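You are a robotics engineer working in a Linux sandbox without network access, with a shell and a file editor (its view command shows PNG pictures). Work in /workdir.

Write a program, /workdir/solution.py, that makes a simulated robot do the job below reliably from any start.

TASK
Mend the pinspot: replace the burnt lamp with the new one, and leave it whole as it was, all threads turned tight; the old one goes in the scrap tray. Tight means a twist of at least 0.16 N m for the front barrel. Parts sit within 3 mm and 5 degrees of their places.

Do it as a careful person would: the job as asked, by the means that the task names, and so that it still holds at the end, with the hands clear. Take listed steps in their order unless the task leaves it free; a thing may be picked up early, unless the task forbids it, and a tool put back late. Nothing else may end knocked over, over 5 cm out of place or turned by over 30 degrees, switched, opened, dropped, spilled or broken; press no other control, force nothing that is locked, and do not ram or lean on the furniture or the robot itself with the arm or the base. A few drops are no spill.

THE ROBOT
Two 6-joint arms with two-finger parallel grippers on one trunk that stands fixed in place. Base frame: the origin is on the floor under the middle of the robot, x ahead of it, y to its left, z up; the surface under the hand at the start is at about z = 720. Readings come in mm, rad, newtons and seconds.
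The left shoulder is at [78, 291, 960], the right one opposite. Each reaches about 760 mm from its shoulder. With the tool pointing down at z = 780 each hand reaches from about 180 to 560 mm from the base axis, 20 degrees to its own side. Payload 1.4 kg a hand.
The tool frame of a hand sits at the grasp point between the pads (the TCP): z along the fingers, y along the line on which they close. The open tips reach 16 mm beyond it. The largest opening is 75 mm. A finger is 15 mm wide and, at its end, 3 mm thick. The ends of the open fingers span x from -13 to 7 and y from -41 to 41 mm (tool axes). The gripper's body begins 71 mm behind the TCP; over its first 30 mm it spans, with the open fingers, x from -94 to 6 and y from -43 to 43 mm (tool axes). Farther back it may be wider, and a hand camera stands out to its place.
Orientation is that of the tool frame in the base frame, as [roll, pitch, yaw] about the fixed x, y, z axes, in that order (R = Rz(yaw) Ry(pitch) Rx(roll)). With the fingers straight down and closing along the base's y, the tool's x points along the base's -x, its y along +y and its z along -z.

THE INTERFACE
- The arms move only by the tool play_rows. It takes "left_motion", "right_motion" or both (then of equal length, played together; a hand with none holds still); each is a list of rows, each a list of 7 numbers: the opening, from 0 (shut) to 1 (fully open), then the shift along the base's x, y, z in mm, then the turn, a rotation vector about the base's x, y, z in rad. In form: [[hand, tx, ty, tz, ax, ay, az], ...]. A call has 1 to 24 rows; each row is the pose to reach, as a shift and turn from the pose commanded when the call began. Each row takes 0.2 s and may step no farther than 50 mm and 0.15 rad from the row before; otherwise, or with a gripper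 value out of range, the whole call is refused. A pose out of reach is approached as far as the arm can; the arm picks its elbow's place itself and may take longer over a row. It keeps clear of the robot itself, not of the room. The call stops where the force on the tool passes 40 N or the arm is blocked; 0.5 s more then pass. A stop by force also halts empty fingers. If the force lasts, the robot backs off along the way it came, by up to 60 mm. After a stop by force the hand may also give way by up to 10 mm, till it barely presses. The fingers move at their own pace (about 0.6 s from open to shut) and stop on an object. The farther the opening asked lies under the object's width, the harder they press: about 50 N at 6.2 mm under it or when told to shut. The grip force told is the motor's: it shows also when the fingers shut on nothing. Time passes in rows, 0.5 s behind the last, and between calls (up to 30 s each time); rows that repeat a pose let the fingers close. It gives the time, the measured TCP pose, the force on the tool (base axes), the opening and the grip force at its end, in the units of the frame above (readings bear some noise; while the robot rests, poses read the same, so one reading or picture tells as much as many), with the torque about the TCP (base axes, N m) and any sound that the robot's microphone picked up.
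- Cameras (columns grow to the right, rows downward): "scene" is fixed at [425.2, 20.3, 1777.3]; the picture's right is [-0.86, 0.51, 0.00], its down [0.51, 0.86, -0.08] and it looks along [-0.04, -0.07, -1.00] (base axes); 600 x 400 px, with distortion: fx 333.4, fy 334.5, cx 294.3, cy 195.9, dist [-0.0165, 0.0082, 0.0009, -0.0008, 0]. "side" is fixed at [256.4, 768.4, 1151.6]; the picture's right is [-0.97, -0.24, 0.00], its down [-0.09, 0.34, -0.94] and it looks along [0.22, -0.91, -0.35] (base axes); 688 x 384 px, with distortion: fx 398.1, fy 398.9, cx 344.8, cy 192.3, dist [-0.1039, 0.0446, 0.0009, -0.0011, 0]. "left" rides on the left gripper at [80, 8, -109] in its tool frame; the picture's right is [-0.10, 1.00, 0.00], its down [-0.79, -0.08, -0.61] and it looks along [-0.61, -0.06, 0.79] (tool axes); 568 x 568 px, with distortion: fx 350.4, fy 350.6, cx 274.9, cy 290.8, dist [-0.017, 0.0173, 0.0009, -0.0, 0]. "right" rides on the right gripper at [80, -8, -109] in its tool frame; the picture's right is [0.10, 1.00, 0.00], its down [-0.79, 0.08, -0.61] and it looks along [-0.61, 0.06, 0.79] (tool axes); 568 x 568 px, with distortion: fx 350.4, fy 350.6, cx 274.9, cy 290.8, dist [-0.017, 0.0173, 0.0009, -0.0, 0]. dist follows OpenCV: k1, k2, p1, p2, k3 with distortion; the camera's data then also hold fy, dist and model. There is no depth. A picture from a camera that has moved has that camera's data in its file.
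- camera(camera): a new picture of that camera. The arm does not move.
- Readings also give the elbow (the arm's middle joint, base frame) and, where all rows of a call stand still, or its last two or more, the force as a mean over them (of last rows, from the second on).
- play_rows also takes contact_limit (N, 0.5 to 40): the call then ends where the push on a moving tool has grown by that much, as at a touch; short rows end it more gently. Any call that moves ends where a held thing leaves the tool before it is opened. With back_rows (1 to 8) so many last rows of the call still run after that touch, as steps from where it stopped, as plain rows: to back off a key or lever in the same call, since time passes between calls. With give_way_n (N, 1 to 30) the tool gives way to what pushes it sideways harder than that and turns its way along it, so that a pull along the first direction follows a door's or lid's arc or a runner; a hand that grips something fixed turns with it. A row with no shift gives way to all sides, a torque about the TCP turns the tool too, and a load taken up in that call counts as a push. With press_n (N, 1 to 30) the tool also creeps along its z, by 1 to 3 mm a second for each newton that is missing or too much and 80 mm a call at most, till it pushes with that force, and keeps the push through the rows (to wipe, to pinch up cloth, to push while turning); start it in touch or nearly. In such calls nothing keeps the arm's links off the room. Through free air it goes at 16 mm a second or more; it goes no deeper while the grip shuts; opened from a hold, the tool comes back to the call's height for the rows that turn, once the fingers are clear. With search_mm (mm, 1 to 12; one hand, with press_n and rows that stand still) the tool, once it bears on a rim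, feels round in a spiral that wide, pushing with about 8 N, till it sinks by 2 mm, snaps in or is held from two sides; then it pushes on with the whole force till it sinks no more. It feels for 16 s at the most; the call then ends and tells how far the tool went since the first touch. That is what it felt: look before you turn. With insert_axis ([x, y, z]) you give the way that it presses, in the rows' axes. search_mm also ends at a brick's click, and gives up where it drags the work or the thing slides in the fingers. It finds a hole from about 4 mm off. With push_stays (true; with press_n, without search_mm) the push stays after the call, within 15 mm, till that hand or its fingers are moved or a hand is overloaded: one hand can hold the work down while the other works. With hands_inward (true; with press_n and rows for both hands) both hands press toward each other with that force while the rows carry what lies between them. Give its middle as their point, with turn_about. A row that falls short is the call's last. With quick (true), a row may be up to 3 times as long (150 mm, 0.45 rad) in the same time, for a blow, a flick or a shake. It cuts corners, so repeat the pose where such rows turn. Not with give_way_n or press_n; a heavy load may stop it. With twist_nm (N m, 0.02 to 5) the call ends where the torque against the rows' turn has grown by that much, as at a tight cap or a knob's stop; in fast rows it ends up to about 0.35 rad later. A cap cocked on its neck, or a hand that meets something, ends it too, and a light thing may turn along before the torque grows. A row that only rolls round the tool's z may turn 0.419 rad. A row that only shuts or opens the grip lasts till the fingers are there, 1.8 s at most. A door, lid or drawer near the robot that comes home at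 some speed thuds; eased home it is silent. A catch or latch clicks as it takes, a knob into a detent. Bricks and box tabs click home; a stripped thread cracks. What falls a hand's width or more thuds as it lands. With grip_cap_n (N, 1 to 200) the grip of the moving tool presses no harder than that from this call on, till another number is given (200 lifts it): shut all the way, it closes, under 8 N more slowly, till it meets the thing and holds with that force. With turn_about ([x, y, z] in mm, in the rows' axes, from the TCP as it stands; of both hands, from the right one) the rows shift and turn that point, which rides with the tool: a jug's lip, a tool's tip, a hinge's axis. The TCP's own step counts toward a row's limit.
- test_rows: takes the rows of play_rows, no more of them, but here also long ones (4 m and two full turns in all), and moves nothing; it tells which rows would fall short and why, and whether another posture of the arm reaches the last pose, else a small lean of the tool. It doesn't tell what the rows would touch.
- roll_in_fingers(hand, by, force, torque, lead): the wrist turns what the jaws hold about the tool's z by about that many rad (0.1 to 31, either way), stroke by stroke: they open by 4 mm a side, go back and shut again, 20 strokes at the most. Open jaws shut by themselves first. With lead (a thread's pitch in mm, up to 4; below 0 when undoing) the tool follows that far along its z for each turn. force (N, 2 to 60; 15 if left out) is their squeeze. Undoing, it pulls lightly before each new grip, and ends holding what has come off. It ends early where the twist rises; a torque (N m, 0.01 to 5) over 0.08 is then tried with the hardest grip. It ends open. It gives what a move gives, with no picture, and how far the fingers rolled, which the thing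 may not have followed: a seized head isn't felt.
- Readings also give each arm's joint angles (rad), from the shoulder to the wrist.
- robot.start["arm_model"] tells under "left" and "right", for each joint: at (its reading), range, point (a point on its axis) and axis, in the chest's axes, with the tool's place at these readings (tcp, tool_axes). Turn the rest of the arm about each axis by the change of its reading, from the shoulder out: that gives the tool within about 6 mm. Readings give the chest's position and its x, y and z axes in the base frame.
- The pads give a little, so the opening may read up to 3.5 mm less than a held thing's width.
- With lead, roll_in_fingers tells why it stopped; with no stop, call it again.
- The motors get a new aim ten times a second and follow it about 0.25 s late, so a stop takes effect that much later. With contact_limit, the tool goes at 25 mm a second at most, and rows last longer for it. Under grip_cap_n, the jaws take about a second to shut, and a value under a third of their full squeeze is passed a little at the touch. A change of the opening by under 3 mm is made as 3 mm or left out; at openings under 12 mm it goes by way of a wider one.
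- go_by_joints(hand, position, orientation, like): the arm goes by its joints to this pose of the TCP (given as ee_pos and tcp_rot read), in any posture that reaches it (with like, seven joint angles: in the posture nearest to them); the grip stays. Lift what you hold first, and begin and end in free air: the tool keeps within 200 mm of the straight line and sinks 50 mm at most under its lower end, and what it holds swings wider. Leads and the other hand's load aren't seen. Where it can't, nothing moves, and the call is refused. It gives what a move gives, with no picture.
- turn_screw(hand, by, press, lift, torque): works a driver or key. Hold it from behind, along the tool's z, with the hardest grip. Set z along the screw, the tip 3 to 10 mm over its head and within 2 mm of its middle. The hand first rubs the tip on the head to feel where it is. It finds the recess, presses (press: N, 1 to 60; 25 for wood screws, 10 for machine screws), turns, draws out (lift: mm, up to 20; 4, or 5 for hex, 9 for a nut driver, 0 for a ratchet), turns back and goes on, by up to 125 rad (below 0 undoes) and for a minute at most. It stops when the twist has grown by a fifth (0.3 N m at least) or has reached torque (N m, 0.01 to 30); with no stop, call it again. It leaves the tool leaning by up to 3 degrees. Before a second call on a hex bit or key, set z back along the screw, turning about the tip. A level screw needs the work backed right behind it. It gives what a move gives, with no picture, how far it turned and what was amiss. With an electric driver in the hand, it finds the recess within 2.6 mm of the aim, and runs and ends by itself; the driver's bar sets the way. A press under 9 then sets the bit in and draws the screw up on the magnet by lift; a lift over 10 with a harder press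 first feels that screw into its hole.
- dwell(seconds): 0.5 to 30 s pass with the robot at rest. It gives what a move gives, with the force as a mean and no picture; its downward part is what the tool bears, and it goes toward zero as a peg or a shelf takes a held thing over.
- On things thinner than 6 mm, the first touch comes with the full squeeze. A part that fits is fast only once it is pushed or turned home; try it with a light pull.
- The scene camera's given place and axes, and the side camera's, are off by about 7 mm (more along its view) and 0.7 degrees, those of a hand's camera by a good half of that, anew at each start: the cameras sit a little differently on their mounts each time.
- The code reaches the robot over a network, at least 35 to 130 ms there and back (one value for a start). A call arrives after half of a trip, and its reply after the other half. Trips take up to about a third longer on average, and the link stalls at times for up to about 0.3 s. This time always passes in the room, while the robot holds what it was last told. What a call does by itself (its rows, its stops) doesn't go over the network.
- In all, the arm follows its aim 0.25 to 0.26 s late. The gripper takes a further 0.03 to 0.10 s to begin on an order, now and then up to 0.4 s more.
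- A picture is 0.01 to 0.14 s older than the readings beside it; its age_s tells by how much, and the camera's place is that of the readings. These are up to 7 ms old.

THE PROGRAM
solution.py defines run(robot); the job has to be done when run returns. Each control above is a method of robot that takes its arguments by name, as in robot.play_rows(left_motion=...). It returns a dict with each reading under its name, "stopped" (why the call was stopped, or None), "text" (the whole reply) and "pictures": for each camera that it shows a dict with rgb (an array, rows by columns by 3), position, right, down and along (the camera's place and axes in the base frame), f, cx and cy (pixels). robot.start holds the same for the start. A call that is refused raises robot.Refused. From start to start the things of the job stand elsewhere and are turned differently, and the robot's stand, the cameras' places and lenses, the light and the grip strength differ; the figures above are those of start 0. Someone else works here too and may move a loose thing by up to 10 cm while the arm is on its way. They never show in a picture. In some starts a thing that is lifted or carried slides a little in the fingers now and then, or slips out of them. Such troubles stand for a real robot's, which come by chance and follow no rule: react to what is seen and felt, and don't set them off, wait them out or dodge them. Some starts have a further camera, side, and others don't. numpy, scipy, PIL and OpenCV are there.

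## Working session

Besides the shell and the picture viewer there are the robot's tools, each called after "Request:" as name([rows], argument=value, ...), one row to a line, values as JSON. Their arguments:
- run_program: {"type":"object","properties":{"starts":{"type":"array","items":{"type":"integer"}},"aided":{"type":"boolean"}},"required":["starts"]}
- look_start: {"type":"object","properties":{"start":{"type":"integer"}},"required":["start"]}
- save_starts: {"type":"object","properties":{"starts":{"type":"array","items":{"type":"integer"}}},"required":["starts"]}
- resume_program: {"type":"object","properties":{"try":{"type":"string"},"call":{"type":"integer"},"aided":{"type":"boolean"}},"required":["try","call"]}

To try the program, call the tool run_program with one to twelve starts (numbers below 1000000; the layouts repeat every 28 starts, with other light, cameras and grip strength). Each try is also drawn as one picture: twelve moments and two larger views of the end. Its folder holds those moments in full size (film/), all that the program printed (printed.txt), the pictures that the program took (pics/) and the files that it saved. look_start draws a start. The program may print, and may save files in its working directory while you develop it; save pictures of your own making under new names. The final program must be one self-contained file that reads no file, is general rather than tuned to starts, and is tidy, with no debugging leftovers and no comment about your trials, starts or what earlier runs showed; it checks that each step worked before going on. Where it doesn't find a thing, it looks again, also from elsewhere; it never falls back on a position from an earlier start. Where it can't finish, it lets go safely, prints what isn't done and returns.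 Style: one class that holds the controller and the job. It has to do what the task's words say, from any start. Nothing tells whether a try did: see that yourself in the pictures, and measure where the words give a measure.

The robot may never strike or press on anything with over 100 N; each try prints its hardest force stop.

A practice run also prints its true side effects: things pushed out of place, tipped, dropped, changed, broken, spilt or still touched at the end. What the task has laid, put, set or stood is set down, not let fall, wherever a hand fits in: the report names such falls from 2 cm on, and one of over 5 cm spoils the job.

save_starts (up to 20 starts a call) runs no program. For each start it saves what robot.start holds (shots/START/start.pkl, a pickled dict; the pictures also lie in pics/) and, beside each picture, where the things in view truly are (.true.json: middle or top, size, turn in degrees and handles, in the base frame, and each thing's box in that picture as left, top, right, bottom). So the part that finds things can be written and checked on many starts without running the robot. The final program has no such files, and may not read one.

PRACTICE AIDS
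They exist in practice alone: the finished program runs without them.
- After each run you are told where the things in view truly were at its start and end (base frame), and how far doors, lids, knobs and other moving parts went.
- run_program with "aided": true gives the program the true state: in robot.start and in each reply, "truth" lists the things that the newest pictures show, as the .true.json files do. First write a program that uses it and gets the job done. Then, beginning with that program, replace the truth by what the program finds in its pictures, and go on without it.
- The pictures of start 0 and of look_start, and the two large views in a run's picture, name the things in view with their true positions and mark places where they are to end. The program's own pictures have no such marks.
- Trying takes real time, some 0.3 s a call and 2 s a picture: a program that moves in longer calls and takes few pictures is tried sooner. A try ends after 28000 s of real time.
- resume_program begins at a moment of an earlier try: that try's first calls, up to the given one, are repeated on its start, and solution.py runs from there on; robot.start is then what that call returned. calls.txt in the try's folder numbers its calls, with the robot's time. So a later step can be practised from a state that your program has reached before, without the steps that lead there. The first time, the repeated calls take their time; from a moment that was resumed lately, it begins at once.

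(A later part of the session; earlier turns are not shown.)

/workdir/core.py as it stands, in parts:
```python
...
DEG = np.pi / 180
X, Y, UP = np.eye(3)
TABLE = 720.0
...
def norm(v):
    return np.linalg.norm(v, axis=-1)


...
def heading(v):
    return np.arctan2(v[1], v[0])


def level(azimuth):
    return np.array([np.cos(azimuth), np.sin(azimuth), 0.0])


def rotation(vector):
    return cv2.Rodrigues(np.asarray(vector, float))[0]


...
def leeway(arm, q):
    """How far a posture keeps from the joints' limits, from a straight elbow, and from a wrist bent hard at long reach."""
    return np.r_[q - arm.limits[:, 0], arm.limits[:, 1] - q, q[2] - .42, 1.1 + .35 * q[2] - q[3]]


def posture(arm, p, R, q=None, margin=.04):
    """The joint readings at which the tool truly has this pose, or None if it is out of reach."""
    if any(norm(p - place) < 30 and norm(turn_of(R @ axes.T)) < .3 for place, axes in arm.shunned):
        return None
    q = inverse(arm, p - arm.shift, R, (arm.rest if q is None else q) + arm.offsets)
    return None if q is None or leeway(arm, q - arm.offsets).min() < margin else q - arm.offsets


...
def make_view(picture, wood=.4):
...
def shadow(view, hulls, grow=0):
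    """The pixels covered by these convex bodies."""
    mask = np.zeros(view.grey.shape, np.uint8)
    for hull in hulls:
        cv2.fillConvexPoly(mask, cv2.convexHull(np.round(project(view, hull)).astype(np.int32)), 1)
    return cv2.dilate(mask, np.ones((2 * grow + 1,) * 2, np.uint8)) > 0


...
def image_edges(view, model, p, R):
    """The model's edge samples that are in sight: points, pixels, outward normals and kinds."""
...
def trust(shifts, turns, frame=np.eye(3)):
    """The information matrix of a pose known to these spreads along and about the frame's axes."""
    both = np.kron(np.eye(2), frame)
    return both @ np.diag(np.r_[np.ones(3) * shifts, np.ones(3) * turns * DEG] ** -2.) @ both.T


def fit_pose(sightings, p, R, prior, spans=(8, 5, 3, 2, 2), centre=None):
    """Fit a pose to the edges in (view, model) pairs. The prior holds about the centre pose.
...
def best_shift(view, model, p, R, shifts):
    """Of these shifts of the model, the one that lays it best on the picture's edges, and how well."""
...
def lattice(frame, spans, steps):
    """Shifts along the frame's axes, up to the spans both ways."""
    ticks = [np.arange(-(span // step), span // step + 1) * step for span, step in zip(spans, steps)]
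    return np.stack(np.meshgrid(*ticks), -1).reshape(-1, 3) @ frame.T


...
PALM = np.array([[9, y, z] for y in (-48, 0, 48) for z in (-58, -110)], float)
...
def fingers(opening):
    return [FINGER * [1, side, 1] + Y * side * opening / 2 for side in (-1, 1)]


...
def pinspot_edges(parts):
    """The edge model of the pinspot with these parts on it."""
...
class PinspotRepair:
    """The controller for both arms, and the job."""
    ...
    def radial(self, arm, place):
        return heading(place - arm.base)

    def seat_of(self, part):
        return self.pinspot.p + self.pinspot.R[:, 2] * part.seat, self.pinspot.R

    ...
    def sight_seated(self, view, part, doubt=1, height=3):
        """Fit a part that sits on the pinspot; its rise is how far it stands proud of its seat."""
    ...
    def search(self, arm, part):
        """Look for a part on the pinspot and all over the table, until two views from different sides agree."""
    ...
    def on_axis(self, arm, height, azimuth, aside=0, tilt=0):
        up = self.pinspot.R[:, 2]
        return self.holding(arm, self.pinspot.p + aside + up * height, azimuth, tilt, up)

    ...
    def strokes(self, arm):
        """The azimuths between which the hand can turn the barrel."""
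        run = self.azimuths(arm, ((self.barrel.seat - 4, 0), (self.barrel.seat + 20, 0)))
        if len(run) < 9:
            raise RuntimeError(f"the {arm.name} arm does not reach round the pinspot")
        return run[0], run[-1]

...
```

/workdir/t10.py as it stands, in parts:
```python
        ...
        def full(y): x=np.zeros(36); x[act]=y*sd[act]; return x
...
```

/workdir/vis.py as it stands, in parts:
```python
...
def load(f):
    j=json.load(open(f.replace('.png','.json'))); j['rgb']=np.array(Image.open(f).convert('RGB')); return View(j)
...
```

```bash
cd /workdir && cut -c1-300 runs/070_start89/log.txt
```

```text
[ 0.43  0.26 -0.47 -4.95  1.88  2.55] [-24.65  -3.17   2.04]
[348 t717 c1] BEFORE [507.0, 30.0, 836.0] -43.0 -90.0
[349 t720 c1] rows 5 dt 2.6 miss [ 1.3  0.4 10.2] rot [ 0.5 -0.8  0.4] q [ 0.6   0.63  1.46  0.45  1.52 -0.07] goal [ 0.6   0.64  1.46  0.44  1.52 -0.06] minq2 1.3 maxq3 0.55 clock: 719.5
[351 t722 c2] rows 7 dt 2.6 miss [-3.3 -1.  -3.8] rot [-0.3  0.8  0.1] q [ 0.6   0.73  1.42  0.42  1.52 -0.06] goal [ 0.6   0.72  1.41  0.41  1.52 -0.07] minq2 1.41 maxq3 0.45 clock: 722.1
[352 t724 c2] rows 2 dt 1.4 miss [ 1.   1.6 -1.6] rot [ 0.1  0.1 -0. ] q [ 0.6   0.73  1.4   0.41  1.52 -0.06] goal [ 0.6   0.72  1.41  0.41  1.52 -0.07] minq2 1.41 maxq3 0.42 clock: 723.5
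[353 t725 c2] rows 1 dt 1.1 miss [ 1.  -0.  -2.3] rot [-0.2  0.  -0.2] q [ 0.6   0.73  1.41  0.41  1.53 -0.06] goal [ 0.6   0.72  1.41  0.41  1.52 -0.07] minq2 1.41 maxq3 0.41 clock: 724.6
[354 t727 c2] rows 9 dt 2.8 miss [-1.4 -2.2  1.8] rot [-0.2 -0.  -0.4] q [ 0.6   0.84  1.31  0.4   1.53 -0.06] goal [ 0.6   0.85  1.3   0.4   1.52 -0.06] minq2 1.3 maxq3 0.41 clock: 727.4
[355 t729 c2] rows 1 dt 1.2 miss [1.5 0.8 0.4] rot [ 0.2 -0.2 -0.1] q [ 0.6   0.85  1.3   0.39  1.52 -0.06] goal [ 0.6   0.85  1.3   0.4   1.52 -0.06] minq2 1.3 maxq3 0.4 clock: 728.6
[356 t730 c2] rows 1 dt 1.2 miss [1.2 0.5 0.1] rot [ 0.2 -0.2  0. ] q [ 0.6   0.85  1.3   0.39  1.52 -0.06] goal [ 0.6   0.85  1.3   0.4   1.52 -0.06] minq2 1.3 maxq3 0.4 clock: 729.8
[356 t730 c2]   at grip [1.22 0.47 0.15]
[357 t732 c2] rows 1 dt 1.8 miss [-1.7  0.5 -2.9] rot [0.1 0.6 0.4] q [ 0.6   0.86  1.3   0.4   1.51 -0.06] goal [ 0.6   0.85  1.3   0.4   1.52 -0.06] minq2 1.3 maxq3 0.4 clock: 731.6
[358 t733 c2] rows 1 dt 1.0 miss [-0.2  0.1 -0.6] rot [-0.1  0.  -0.1] q [ 0.6   0.86  1.3   0.4   1.52 -0.06] goal [ 0.6   0.86  1.3   0.4   1.51 -0.06] minq2 1.3 maxq3 0.4 clock: 732.6
[359 t734 c2] rows 1 dt 1.0 miss [-0.3  0.1 -0.6] rot [-0.1  0.  -0.1] q [ 0.6   0.86  1.3   0.4   1.52 -0.06] goal [ 0.6   0.86  1.3   0.4   1.51 -0.06] minq2 1.3 maxq3 0.4 clock: 733.6
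[360 t737 c2] rows 12 dt 3.4 miss [2.7 2.4 4.9] rot [ 0.3 -0.7  0.2] q [ 0.49  1.16  0.66  1.05  0.95 -1.03] goal [ 0.49  1.15  0.69  1.04  0.94 -1.03] minq2 0.69 maxq3 1.04 clock: 737.0
[361 t737 c2]   restroke (array([0.93, 1.68, 1.87]), 0.72, 89)
[362 t738 c2] rows 2 dt 1.5 miss [-2.  -2.2 -5. ] rot [0.1 0.6 0.1] q [ 0.49  1.16  0.68  1.05  0.95 -1.03] goal [ 0.5   1.17  0.65  1.06  0.95 -1.03] minq2 0.65 maxq3 1.06 clock: 738.5
[363 t740 c2] rows 1 dt 1.8 miss [-1.3 -2.7 -8. ] rot [-0.5  0.5  0.1] q [ 0.49  1.17  0.67  1.06  0.96 -1.03] goal [ 0.5   1.17  0.65  1.06  0.95 -1.03] minq2 0.65 maxq3 1.06 clock: 740.3
[364 t747 c2] rows 20 dt 6.7 miss [-5.7 -2.4  4.9] rot [0.7 0.4 0.8] q [0.71 1.08 0.86 0.91 2.08 0.88] goal [0.71 1.13 0.77 0.95 2.1  0.89] minq2 0.66 maxq3 1.05 clock: 747.0
[364 t747 c2]   stroke [-2.5 -0.8  4.1] [14. -4.  7.] 54.2 None
[365 t748 c2] rows 2 dt 1.1 miss [-0.4 -0.7 -0.1] rot [ 0.2 -0.5  0.6] q [0.71 1.05 0.91 0.87 2.08 0.87] goal [0.71 1.08 0.86 0.91 2.08 0.88] minq2 0.81 maxq3 0.93 clock: 748.1
[366 t749 c2] rows 1 dt 1.0 miss [-2.6 -2.4 -5.3] rot [ 0.2 -0.2  0.3] q [0.71 1.05 0.93 0.85 2.08 0.88] goal [0.71 1.08 0.86 0.91 2.08 0.88] minq2 0.86 maxq3 0.91 clock: 749.1
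[367 t754 c2] rows 21 dt 5.2 miss [-2.1  1.9 -0.8] rot [-0.7  1.2 -0.2] q [ 0.5   1.21  0.56  1.13  0.96 -1.02] goal [ 0.5   1.17  0.65  1.06  0.95 -1.03] minq2 0.65 maxq3 1.06 clock: 754.3
[368 t754 c2]   restroke None
[369 t756 c2] rows 2 dt 1.6 miss [ 0.2 -2.8 -4.2] rot [ 0.1 -0.2 -0.3] q [ 0.49  1.14  0.71  1.02  0.96 -1.03] goal [ 0.5   1.17  0.65  1.06  0.95 -1.03] minq2 0.61 maxq3 1.1 clock: 755.9
[370 t758 c2] rows 1 dt 1.6 miss [-0.7 -1.7 -3.4] rot [0.  0.  0.1] q [ 0.49  1.16  0.68  1.04  0.95 -1.03] goal [ 0.5   1.17  0.65  1.06  0.95 -1.03] minq2 0.65 maxq3 1.06 clock: 757.5
[371 t765 c2] rows 20 dt 7.4 miss [-4.1 -1.2  5.4] rot [0.1 1.6 0.4] q [0.71 1.13 0.73 1.01 2.08 0.89] goal [0.71 1.13 0.76 0.97 2.1  0.89] minq2 0.66 maxq3 1.05 clock: 764.9
[371 t765 c2]   stroke [-5.7 -5.4  2. ] [ 76. -30.   6.] 55.5 None
[372 t766 c2] rows 2 dt 1.1 miss [ 0.3 -0.4  0.1] rot [ 0.   0.4 -0.3] q [0.71 1.14 0.7  1.04 2.08 0.89] goal [0.71 1.13 0.73 1.01 2.08 0.89] minq2 0.73 maxq3 1.01 clock: 766.0
[373 t767 c2] rows 1 dt 1.0 miss [ 0.5 -0.3  0.3] rot [-0.   0.3 -0. ] q [0.71 1.14 0.71 1.03 2.08 0.89] goal [0.71 1.13 0.73 1.01 2.08 0.89] minq2 0.73 maxq3 1.01 clock: 767.0
[374 t772 c2] rows 20 dt 5.1 miss [3.  0.2 3.1] rot [ 0.7 -1.1 -0. ] q [ 0.49  1.14  0.69  1.03  0.95 -1.03] goal [ 0.5   1.17  0.65  1.06  0.95 -1.03] minq2 0.65 maxq3 1.06 clock: 772.1
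[375 t772 c2]   restroke (array([-0.49, -0.32, -0.08]), 0.71, 85)
[376 t774 c2] rows 2 dt 1.6 miss [ 0.2 -0.8 -0.9] rot [-0.1  0.3  0. ] q [ 0.5   1.17  0.65  1.07  0.95 -1.03] goal [ 0.5   1.16  0.67  1.05  0.96 -1.03] minq2 0.67 maxq3 1.05 clock: 773.7
[377 t775 c2] rows 1 dt 1.6 miss [-0.5 -1.9 -2.9] rot [-0.1  0.3  0. ] q [ 0.49  1.16  0.67  1.05  0.95 -1.03] goal [ 0.5   1.16  0.67  1.05  0.96 -1.03] minq2 0.67 maxq3 1.05 clock: 775.3
[378 t783 c3] rows 20 dt 7.8 miss [-3.5 -2.   5. ] rot [0.5 0.5 0.8] q [0.71 1.08 0.82 0.94 2.09 0.88] goal [0.71 1.12 0.77 0.96 2.1  0.89] minq2 0.68 maxq3 1.04 clock: 783.1
[378 t783 c3]   stroke [-4.1 -2.9  2.6] [12. -2.  3.] 54.6 None
[379 t784 c3] rows 2 dt 1.2 miss [-0.2 -0.9  0.6] rot [ 0.1 -0.4  0.1] q [0.71 1.07 0.86 0.91 2.09 0.87] goal [0.71 1.08 0.82 0.94 2.09 0.88] minq2 0.8 maxq3 0.95 clock: 784.3
[380 t785 c3] rows 1 dt 1.0 miss [-1.3 -2.  -2.5] rot [-0.1 -0.2  0.2] q [0.71 1.07 0.87 0.9  2.09 0.87] goal [0.71 1.08 0.82 0.94 2.09 0.88] minq2 0.82 maxq3 0.94 clock: 785.3
[381 t790 c3] rows 21 dt 5.2 miss [1.9 3.2 4.5] rot [ 0.1 -0.  -0.5] q [ 0.5   1.18  0.61  1.08  0.96 -1.01] goal [ 0.5   1.16  0.67  1.05  0.96 -1.03] minq2 0.67 maxq3 1.05 clock: 790.5
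[382 t790 c3]   restroke (array([ 0.21,  0.12, -0.5 ]), 0.68, 89)
[383 t792 c3] rows 2 dt 1.6 miss [-1.8 -2.  -4.2] rot [-0.7  0.4  0.1] q [ 0.5   1.17  0.65  1.08  0.96 -1.03] goal [ 0.5   1.17  0.64  1.07  0.96 -1.03] minq2 0.63 maxq3 1.07 clock: 792.1
[384 t794 c3] rows 1 dt 1.6 miss [-0.2 -1.6 -4. ] rot [-0.4  0.2  0.1] q [ 0.5   1.18  0.64  1.07  0.96 -1.03] goal [ 0.5   1.17  0.64  1.07  0.96 -1.03] minq2 0.64 maxq3 1.07 clock: 793.7
[385 t801 c3] rows 20 dt 7.0 miss [-4.2 -2.9  4.8] rot [0.5 0.4 1.4] q [0.71 1.08 0.84 0.92 2.08 0.87] goal [0.71 1.14 0.75 0.97 2.1  0.89] minq2 0.66 maxq3 1.05 clock: 800.7
```

```bash
cd /workdir && python3 - <<'E'
import pickle,glob,numpy as np
from core import *
np.set_printoptions(precision=2,suppress=True,linewidth=200)
n0,st=pickle.load(open('runs/068_start89/state_347.pkl','rb')); arm=st['right']
for f in sorted(glob.glob('runs/068_start89/views/*.pkl')):
    d=pickle.load(open(f,'rb')); n=int(f[-7:-4])
    if 345<n<470 or 75<n<165: print(n,d['q'],d['tool'][0].round(1),'pinR',np.degrees(d['pinspot'].R[:2,2]),d['pinspot'].p.round(1))
class R0: start=pickle.load(open('shots/4/start.pkl','rb'))
s=PinspotRepair.__new__(PinspotRepair); s.__dict__.update(st)
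d=pickle.load(open('runs/068_start89/views/370.pkl','rb')); arm.grasp=d['grasp']; s.pinspot=d['pinspot']
a,b=s.strokes(arm); print(np.degrees([a,b,s.radial(arm,s.pinspot.p)]))
for az in np.arange(a,b+.01,10*DEG):
    q=posture(arm,*s.on_axis(arm,62,az)); print(round(az/DEG),q,leeway(arm,q).min().round(2))
E
grep -n "def azimuths" -A14 core.py | head -20
```

```text
80 [0.71 1.11 0.76 0.97 2.12 0.88] [506.1  28.6 839.6] pinR [0.33 0.24] [504.6  28.9 720.1]
87 [0.72 1.09 0.79 0.96 2.11 0.88] [503.1  29.  840.3] pinR [ 0.07 -0.21] [503.5  29.  721. ]
93 [0.71 1.09 0.78 0.97 2.11 0.88] [504.4  27.7 842.5] pinR [ 0.35 -0.32] [502.4  29.1 721.4]
99 [0.71 1.09 0.77 0.98 2.1  0.88] [504.6  25.5 843.2] pinR [ 1.   -0.44] [502.3  28.9 721.9]
106 [0.72 1.08 0.8  0.94 2.12 0.88] [504.9  28.3 843.1] pinR [-0.01 -0.14] [504.   28.8 720.7]
113 [0.72 1.09 0.78 0.96 2.12 0.88] [503.9  29.4 842.5] pinR [-0.01 -0.14] [504.   28.8 720.7]
120 [0.72 1.08 0.82 0.93 2.12 0.88] [503.8  29.  841.3] pinR [-0.25 -0.14] [503.6  28.6 720.8]
129 [0.72 1.07 0.82 0.94 2.12 0.88] [502.1  29.7 842.9] pinR [-0.25 -0.14] [503.6  28.6 720.8]
138 [0.72 1.09 0.79 0.95 2.12 0.87] [504.3  29.7 843.5] pinR [-0.25 -0.14] [503.6  28.6 720.8]
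147 [0.72 1.07 0.83 0.93 2.12 0.88] [502.5  29.  840.9] pinR [-0.25 -0.14] [503.6  28.6 720.8]
155 [0.72 1.08 0.82 0.93 2.13 0.89] [502.8  31.  843. ] pinR [-0.26 -0.14] [503.6  28.7 720.6]
163 [ 0.53  0.9   0.78  0.97  1.11 -0.64] [508.5  30.9 946.5] pinR [-0.26 -0.14] [503.6  28.7 720.6]
348 [ 0.6   0.68  1.31  0.51  1.52 -0.08] [497.1  20.1 913.6] pinR [0.02 0.1 ] [507.3  28.8 720.1]
350 [ 0.6   0.63  1.46  0.45  1.52 -0.07] [477.7   5.7 895.2] pinR [0.02 0.1 ] [507.3  28.8 720.1]
362 [ 0.49  1.15  0.67  1.03  0.95 -1.02] [510.9  26.7 840.6] pinR [ 0.25 -0.54] [506.8  28.3 718.3]
370 [ 0.5   1.28  0.48  1.18  0.95 -1.01] [501.6  27.2 818. ] pinR [1.15 0.09] [507.2  29.1 720.4]
379 [ 0.5   1.14  0.71  1.01  0.97 -1.03] [510.8  25.1 836.2] pinR [1.15 0.09] [507.2  29.1 720.4]
387 [ 0.5   1.37  0.32  1.3   0.95 -1.  ] [496.2  23.9 813.7] pinR [1.15 0.09] [507.2  29.1 720.4]
424 [ 0.5   1.31  0.42  1.24  0.97 -1.02] [498.3  21.8 817.1] pinR [1.15 0.09] [507.2  29.1 720.4]
433 [ 0.5   1.15  0.67  1.03  0.97 -1.03] [511.8  29.5 840.6] pinR [1.15 0.09] [507.2  29.1 720.4]
441 [ 0.5   1.31  0.42  1.22  0.96 -1.01] [501.   25.  817.2] pinR [1.15 0.09] [507.2  29.1 720.4]
450 [ 0.48  1.19  0.58  1.04  0.96 -1.04] [530.1  25.  847.5] pinR [1.15 0.09] [507.2  29.1 720.4]
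459 [ 0.48  1.19  0.58  1.06  0.99 -1.03] [529.1  18.6 847.3] pinR [1.15 0.09] [507.2  29.1 720.4]
467 [ 0.5   1.35  0.36  1.27  0.96 -1.01] [495.1  24.9 810.2] pinR [1.15 0.09] [507.2  29.1 720.4]
[-18.64  86.36  36.36]
-19 [0.71 1.17 0.63 1.07 2.1  0.89] 0.21
-9 [0.69 1.04 0.89 0.83 2.02 0.69] 0.47
1 [0.68 0.97 1.04 0.67 1.92 0.51] 0.62
11 [0.66 0.92 1.14 0.57 1.81 0.34] 0.72
21 [0.63 0.89 1.2  0.5  1.7  0.17] 0.78
31 [0.61 0.88 1.23 0.47 1.57 0.02] 0.81
41 [ 0.59  0.88  1.23  0.47  1.45 -0.14] 0.81
51 [ 0.56  0.9   1.19  0.51  1.33 -0.3 ] 0.77
61 [ 0.54  0.93  1.12  0.59  1.21 -0.46] 0.7
71 [ 0.52  0.99  1.01  0.71  1.11 -0.64] 0.59
81 [ 0.5   1.07  0.83  0.88  1.02 -0.83] 0.41
1288:    def azimuths(self, arm, stations):
1289-        """The run of azimuths, about the arm's own, over which it can hold the part on the pinspot's
1290-        axis at all of these heights and cants."""
1291-        radial, run = self.radial(arm, self.pinspot.p), []
1292-        for azimuth in radial + np.arange(-65, 66, 5) * DEG:
1293-            poses = [self.on_axis(arm, height, azimuth, 0, cant) for height, cant in stations]
1294-            if all(posture(arm, *pose, margin=.1) is not None for pose in poses):
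1295-                run.append(azimuth)
1296-            elif run and azimuth > radial:
1297-                break
1298-            else:
1299-                run = []
1300-        return run
1301-
1302-    def azimuth(self, arm):
```

```bash
cd /workdir && cat > t74.py <<'E'
import pickle,glob,re,sys,numpy as np
from core import *
from multiprocessing import Pool
np.set_printoptions(precision=1,suppress=True,linewidth=220)
class R0: start=pickle.load(open('shots/4/start.pkl','rb'))
def one(r):
    s=PinspotRepair(R0); out=[]
    for l in open(r+'/log.txt'):
        m=re.match(r'\[(\d+) .*restroke (.*)',l)
        if not m: continue
        d=pickle.load(open(f'{r}/views/{int(m.group(1)):03d}.pkl','rb'))
        v=make_view(d['pic']); v.place,v.axes=d['place'],d['axes']; p,R=d['tool']
        v.blind=shadow(v,[p+h@R.T for h in fingers(d['opening'])+[PALM]],4)
        s.pinspot=d['pinspot']
        f=s.sight_seated(v,s.barrel,2,4)
        old=np.array([float(x) for x in re.search(r'\[(.*?)\]',m.group(2)).group(1).split(',')]) if m.group(2)!='None' else np.full(3,np.nan)
        sh=f.p-s.seat_of(s.barrel)[0]; az=heading(R[:,2]); e=(sh-old)@rotation(UP*az)
        out.append((int(m.group(1)),f.score,f.count,*(sh@rotation(UP*az))[:2],*e[:2],f.rise-(d['truth']['front barrel']['centre'][2]-826)))
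    return r,np.array(out)
if __name__=='__main__':
    for r,a in Pool(6).map(one,sorted(sum([glob.glob(f'runs/{k}_*') for k in sys.argv[1:]],[]))):
        print(r[-7:],'score min %.2f med %.2f'%(a[:,1].min(),np.median(a[:,1])),'count',a[:,2].min(),'shift max',abs(a[:,3:5]).max(0),'vs plate mean',np.nanmean(a[:,5:7],0),'sd',np.nanstd(a[:,5:7],0),'rise err',a[:,7].mean().round(1),a[:,7].std().round(1))
        if r[-2:] in('80','89'): np.set_printoptions(precision=2); print(a[a[:,0]>(180 if r[-2:]=='80' else 300)][:14]); np.set_printoptions(precision=1)
E
python3 t74.py 056 060 068
```

```text
start43 score min 0.41 med 0.57 count 50.0 shift max [1.9 1.6] vs plate mean [-0.7 -0. ] sd [0.7 0.3] rise err -1.9 2.1
start44 score min 0.38 med 0.50 count 41.0 shift max [1.9 2.3] vs plate mean [-0.4 -0.1] sd [0.6 0.2] rise err -1.1 3.3
start45 score min 0.44 med 0.65 count 55.0 shift max [3.2 2.5] vs plate mean [-0.6 -0. ] sd [0.5 0.2] rise err 0.2 0.5
start46 score min 0.42 med 0.63 count 53.0 shift max [2.  2.8] vs plate mean [-0.8 -0. ] sd [0.8 0.2] rise err 0.2 0.6
start47 score min 0.41 med 0.62 count 47.0 shift max [3.6 1.7] vs plate mean [-0.6 -0. ] sd [0.9 0.2] rise err -0.3 1.7
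start48 score min 0.65 med 0.74 count 70.0 shift max [1.5 1.1] vs plate mean [-0.5 -0. ] sd [0.4 0.2] rise err 0.5 0.5
start49 score min 0.50 med 0.70 count 45.0 shift max [1.2 1.2] vs plate mean [-0.5 -0.1] sd [0.5 0.4] rise err 0.0 1.2
start50 score min 0.47 med 0.63 count 53.0 shift max [2.6 2.1] vs plate mean [-0.5 -0.1] sd [0.8 0.3] rise err -0.3 2.1
start51 score min 0.43 med 0.74 count 48.0 shift max [2.1 2.4] vs plate mean [-0.7 -0.1] sd [0.7 0.2] rise err -0.4 3.5
start52 score min 0.45 med 0.60 count 49.0 shift max [2.4 1.1] vs plate mean [-0.5 -0. ] sd [0.6 0.2] rise err 0.1 0.7
start53 score min 0.39 med 0.59 count 50.0 shift max [2.3 1.8] vs plate mean [-0.5  0. ] sd [0.6 0.2] rise err -0.1 0.8
start54 score min 0.34 med 0.50 count 40.0 shift max [2.2 0.8] vs plate mean [-0.3 -0.1] sd [0.8 0.2] rise err -0.6 1.9
start55 score min 0.48 med 0.71 count 52.0 shift max [2.5 2.5] vs plate mean [-1.1 -0.1] sd [0.8 0.2] rise err 0.4 0.6
start56 score min 0.20 med 0.61 count 25.0 shift max [1.7 3.6] vs plate mean [-0.6 -0.1] sd [0.6 0.2] rise err 0.1 0.6
start57 score min 0.44 med 0.53 count 45.0 shift max [2.7 3.9] vs plate mean [-0.8 -0.1] sd [0.9 0.2] rise err -1.3 2.9
start58 score min 0.44 med 0.54 count 51.0 shift max [2.  3.3] vs plate mean [-0.6 -0.1] sd [0.8 0.2] rise err 0.1 0.7
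start59 score min 0.43 med 0.56 count 50.0 shift max [1.7 2.9] vs plate mean [-0.2 -0. ] sd [0.8 0.3] rise err -0.8 2.7
start60 score min 0.46 med 0.65 count 54.0 shift max [2.7 1.5] vs plate mean [-1.1 -0. ] sd [0.8 0.1] rise err -0.6 3.0
start61 score min 0.59 med 0.73 count 71.0 shift max [2.1 1.7] vs plate mean [-0.6 -0. ] sd [0.6 0.3] rise err 0.4 1.0
start62 score min 0.30 med 0.61 count 38.0 shift max [1.5 1.5] vs plate mean [-0.7 -0.1] sd [0.6 0.2] rise err 0.1 0.7
start63 score min 0.37 med 0.67 count 42.0 shift max [1.4 2.2] vs plate mean [-0.5 -0. ] sd [0.4 0.3] rise err -0.4 1.4
start64 score min 0.36 med 0.51 count 41.0 shift max [2.2 2.9] vs plate mean [-0.4 -0.1] sd [0.9 0.2] rise err -1.0 2.7
start65 score min 0.40 med 0.64 count 44.0 shift max [2.4 1.9] vs plate mean [-0.7 -0. ] sd [0.6 0.1] rise err -0.6 3.1
start66 score min 0.38 med 0.47 count 43.0 shift max [1.7 2. ] vs plate mean [-0.6 -0.1] sd [0.6 0.3] rise err -0.8 2.1
start79 score min 0.32 med 0.70 count 40.0 shift max [1.6 2.1] vs plate mean [-0.5 -0. ] sd [0.7 0.2] rise err -0.1 1.6
start80 score min 0.19 med 0.75 count 19.0 shift max [5.2 2.2] vs plate mean [-0.8 -0.1] sd [0.6 0.1] rise err 0.2 2.0
[[182.     0.77  84.    -1.62  -1.06  -0.52  -0.21   1.36]
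 [191.     0.19  19.    -5.21   1.63    nan    nan  -7.4 ]
 [213.     0.71  89.    -0.43  -0.68  -0.7    0.28   1.45]
 [222.     0.78  87.    -0.88  -0.23  -0.47  -0.21   0.8 ]
 [231.     0.77  90.    -0.96  -0.42  -0.9   -0.29   0.89]
 [239.     0.76  90.    -0.84   0.15  -0.81   0.06   0.83]
 [247.     0.72  83.    -0.66  -0.37  -0.69  -0.27   1.17]
 [255.     0.75  82.    -0.92  -0.23  -1.01   0.06   0.53]]
start81 score min 0.43 med 0.70 count 54.0 shift max [2.  0.7] vs plate mean [-0.6 -0.1] sd [0.6 0.2] rise err 0.2 0.7
start82 score min 0.40 med 0.51 count 44.0 shift max [1.9 3.3] vs plate mean [-0.5 -0.1] sd [0.6 0.2] rise err -0.7 2.1
start83 score min 0.36 med 0.54 count 45.0 shift max [2.2 2.9] vs plate mean [-1.  -0.2] sd [0.6 0.3] rise err -0.1 0.6
start84 score min 0.44 med 0.59 count 51.0 shift max [2.5 2.6] vs plate mean [-0.8 -0.1] sd [1.  0.1] rise err -1.0 3.3
start85 score min 0.30 med 0.44 count 38.0 shift max [1.9 2. ] vs plate mean [-0.5 -0. ] sd [0.7 0.3] rise err -2.4 4.1
start86 score min 0.37 med 0.50 count 40.0 shift max [1.5 3.5] vs plate mean [-0.5 -0.1] sd [0.7 0.3] rise err -0.1 0.7
start87 score min 0.38 med 0.54 count 43.0 shift max [1.8 1.8] vs plate mean [-0.5 -0.1] sd [0.7 0.3] rise err -0.0 0.5
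start88 score min 0.40 med 0.49 count 45.0 shift max [1.5 1.8] vs plate mean [-0.3 -0.1] sd [0.6 0.4] rise err -0.6 2.2
start89 score min 0.03 med 0.51 count 2.0 shift max [4.8 6.7] vs plate mean [-0.  -0.2] sd [0.9 0.5] rise err -1.2 2.6
[[362.     0.38  45.     1.61  -1.72   0.81  -1.32  -3.23]
 [370.     0.06   4.    -0.14   0.92    nan    nan  -6.01]
 [379.     0.2   20.     0.99  -6.74    nan    nan  -6.07]
 [387.     0.09   5.     0.58   1.13    nan    nan  -1.19]
 [424.     0.03   2.     0.91  -0.27    nan    nan  -4.  ]
 [433.     0.53  63.     4.82  -5.86    nan    nan   0.73]
 [441.     0.07   5.    -0.88   3.      nan    nan  -3.05]
 [450.     0.1   10.     0.06  -0.34    nan    nan   1.51]
 [459.     0.06   6.     0.77   0.63    nan    nan  -1.95]
 [467.     0.05   3.     0.66   0.55    nan    nan  -0.06]
 [504.     0.5   62.    -2.45  -2.81    nan    nan   0.09]
 [540.     0.25  31.     0.88   2.29    nan    nan  -8.85]
 [576.     0.1    7.    -0.28   1.24    nan    nan   0.  ]]
start90 score min 0.40 med 0.68 count 45.0 shift max [2.2 2.1] vs plate mean [-0.5 -0.1] sd [0.7 0.2] rise err -0.4 2.1
```

```bash
cd /workdir && cat > t75.py <<'E'
import pickle,glob,re,sys,numpy as np
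from core import *
from multiprocessing import Pool
np.set_printoptions(precision=2,suppress=True,linewidth=220)
class R0: start=pickle.load(open('shots/4/start.pkl','rb'))
def raw(s,view,guess,doubt):
    model = pinspot_edges(s.fitted)
    p, R = np.r_[guess.p[:2], TABLE], rotation(UP * heading(guess.R[:, 0]))
    p = p + best_shift(view, model, p, R, lattice(np.eye(3), (doubt, doubt, 0), (1.5, 1.5, 1)))[0]
    return fit_pose([(view, model)], p, R, trust([doubt, doubt, 1.5], [.5, .5, 4]), (8, 5, 3, 2, 2))
def one(r):
    s=PinspotRepair(R0); out=[]
    for l in open(r+'/log.txt'):
        m=re.match(r'\[(\d+) .*restroke (.*)',l)
        if not m: continue
        d=pickle.load(open(f'{r}/views/{int(m.group(1)):03d}.pkl','rb'))
        v=make_view(d['pic']); v.place,v.axes=d['place'],d['axes']; p,R=d['tool']
        v.blind=shadow(v,[p+h@R.T for h in fingers(d['opening'])+[PALM]],4)
        f=raw(s,v,d['pinspot'],4); rng=np.random.default_rng(int(m.group(1)))
        g=raw(s,v,Record(p=d['pinspot'].p+level(rng.uniform(0,7))*15,R=rotation(UP*rng.choice([-1,1])*10*DEG)@d['pinspot'].R),4)
        out.append((int(m.group(1)),f.score,f.count,*(f.p+f.R[:,2]*120-d['pinspot'].p-d['pinspot'].R[:,2]*120)[:2],norm(f.R[:2,2])/DEG,g.score,g.count,norm((g.p+g.R[:,2]*120-f.p-f.R[:,2]*120)[:2])))
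    return r,np.array(out)
if __name__=='__main__':
    A=[]
    for r,a in Pool(6).map(one,sorted(sum([glob.glob(f'runs/{k}_*') for k in sys.argv[1:]],[]))):
        for x in a[(a[:,1]<.58)|(a[:,2]<40)]: print(r[-7:],x)
        A.append(a)
    A=np.vstack(A); print(len(A),'score pct',np.percentile(A[:,1],[1,5,25,50]),'tilt',np.percentile(A[:,5],[50,95,100]))
    w=A[A[:,8]>4]; print('wrong fits',len(w),np.percentile(w[:,6],[50,90,99,100]))
E
python3 t75.py 056 060 068
```

```text
start46 [98.    0.57 60.    0.05 -0.47  0.24  0.55 53.    0.38]
start46 [137.     0.57  61.    -0.42  -0.12   0.18   0.41  52.    17.47]
start48 [85.    0.57 66.   -0.06  0.04  0.59  0.6  69.    0.35]
start48 [105.     0.57  62.    -0.97  -0.2    0.16   0.02   2.    16.67]
start49 [123.     0.57  62.     0.15   0.09   0.12   0.11  11.    13.04]
start51 [93.    0.57 51.    0.75 -0.02  0.17  0.22 19.   11.63]
start56 [428.     0.19  23.     1.61  -6.84   0.41   0.79  86.     9.43]
start61 [98.    0.56 54.    1.25  0.07  0.2   0.61 62.    1.27]
start61 [105.     0.54  52.    -0.63  -0.13   0.24   0.06   5.    19.9 ]
start61 [112.     0.54  49.    -0.79  -0.19   0.25   0.05   5.    16.66]
start61 [118.     0.57  53.    -0.79   0.26   0.26   0.47  40.     3.42]
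start61 [144.     0.55  54.     0.18  -0.26   0.25   0.11  13.    14.93]
start61 [152.     0.55  52.    -0.17   0.01   0.27   0.08   7.    15.9 ]
start63 [129.     0.58  62.     0.59  -0.07   0.38   0.58  62.     0.93]
start79 [128.     0.58  51.     0.29  -0.04   0.13   0.08   6.    16.98]
start79 [145.     0.57  50.     0.18   0.23   0.13   0.06   4.    18.7 ]
start80 [191.     0.07   6.    -4.86   3.08   0.03   0.15  14.    23.07]
start83 [108.     0.55  63.    -0.2   -0.25   0.2    0.46  53.     0.9 ]
start83 [122.     0.57  65.    -0.25   0.19   0.13   0.15  21.    18.47]
start83 [139.     0.55  63.     0.09  -0.21   0.26   0.51  46.    21.12]
start83 [372.     0.5   70.    -0.23   0.05   0.25   0.33  37.    16.66]
start83 [386.     0.55  78.     0.03  -0.25   0.27   0.55  78.     0.02]
start83 [393.     0.56  79.    -0.2    0.27   0.18   0.06   8.    11.5 ]
start83 [400.     0.48  68.     0.01   0.32   0.28   0.22  34.    19.22]
start83 [407.     0.55  76.     0.25   0.09   0.22   0.39  54.     0.24]
start85 [124.     0.55  78.     0.19   0.12   0.59   0.13  21.     7.84]
start85 [412.     0.57  81.     0.12  -0.22   0.17   0.52  64.    11.45]
start89 [99.    0.57 47.   -0.39  0.54  0.14  0.26 18.   22.12]
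start89 [106.     0.49  45.    -0.77  -0.19   0.25   0.58  49.     0.91]
start89 [113.     0.56  53.    -0.85  -0.13   0.28   0.4   36.     4.07]
start89 [120.     0.5   43.     0.81  -0.07   0.15   0.46  44.     9.78]
start89 [129.     0.54  51.    -0.08   0.1    0.26   0.56  53.     0.03]
start89 [138.     0.54  50.     0.26   0.11   0.24   0.06   4.    13.21]
start89 [147.     0.55  48.    -0.1    0.11   0.29   0.38  41.    15.03]
start89 [155.     0.55  51.     0.19  -0.09   0.26   0.07   5.    13.92]
start89 [370.     0.09  10.    -1.88   1.7    0.43   0.02   2.    15.77]
start89 [379.     0.08  11.     1.85   0.67   0.13   0.07   7.    22.29]
start89 [387.     0.03   3.    -4.47  -0.53   0.46   0.06   6.    17.66]
start89 [424.     0.08   9.    -2.72  -0.09   0.05   0.08   8.    20.52]
start89 [433.     0.11  15.    -0.81   2.64   0.59   0.13  14.    22.61]
start89 [441.     0.08  10.    -6.19   1.82   0.24   0.07   7.    13.45]
start89 [450.     0.13  14.     1.41  -2.91   0.1    0.05   6.    17.77]
start89 [459.     0.07   9.     3.15  -3.37   0.07   0.04   5.    10.12]
start89 [467.     0.08   9.    -6.04   6.01   0.43   0.16  17.    20.24]
start89 [504.     0.25  36.     1.53  -2.6    0.35   0.2   25.    12.48]
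start89 [540.     0.12  17.    -1.68   0.94   0.34   0.09  12.    18.94]
start89 [576.     0.03   3.    -5.23  -2.17   0.43   0.17  17.    15.49]
698 score pct [0.08 0.57 0.66 0.71] tilt [0.24 0.6  1.15]
wrong fits 611 [0.13 0.35 0.59 0.79]
```

```bash
cd /workdir && cat > t76.py <<'E'
import pickle,sys,numpy as np,cv2
from core import *
class R0: start=pickle.load(open('shots/4/start.pkl','rb'))
s=PinspotRepair(R0); T=[]
for a in sys.argv[1:]:
    r,n=a.split(':'); d=pickle.load(open(f'runs/{r}/views/{int(n):03d}.pkl','rb'))
    v=make_view(d['pic']); v.place,v.axes=d['place'],d['axes']
    im=np.array(d['pic']['rgb'])[...,::-1].copy(); pin=d['pinspot']; R=rotation(UP*heading(pin.R[:,0]))
    for px in image_edges(v,pinspot_edges(s.fitted),pin.p,R)[1]: cv2.circle(im,tuple(np.round(px).astype(int)),1,(0,255,0),-1)
    T.append(im); print(a,{k:d['pic'][k] for k in d['pic'] if k in('position','age_s','along')},d['q'].round(2))
cv2.imwrite('v/a.png',np.hstack(T))
E
python3 t76.py 068_start89:362 068_start89:370 068_start89:387
```

```text
068_start89:362 {'position': array([ 534.8, -109. ,  871.7]), 'along': array([-0.1261,  0.9641, -0.2337]), 'age_s': 0.036} [ 0.49  1.15  0.67  1.03  0.95 -1.02]
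068_start89:370 {'position': array([ 527.9, -107. ,  855.3]), 'along': array([-0.1407,  0.9535, -0.2666]), 'age_s': 0.04} [ 0.5   1.28  0.48  1.18  0.95 -1.01]
068_start89:387 {'position': array([ 523.6, -109.6,  853.4]), 'along': array([-0.1467,  0.9495, -0.2777]), 'age_s': 0.033} [ 0.5   1.37  0.32  1.3   0.95 -1.  ]
```

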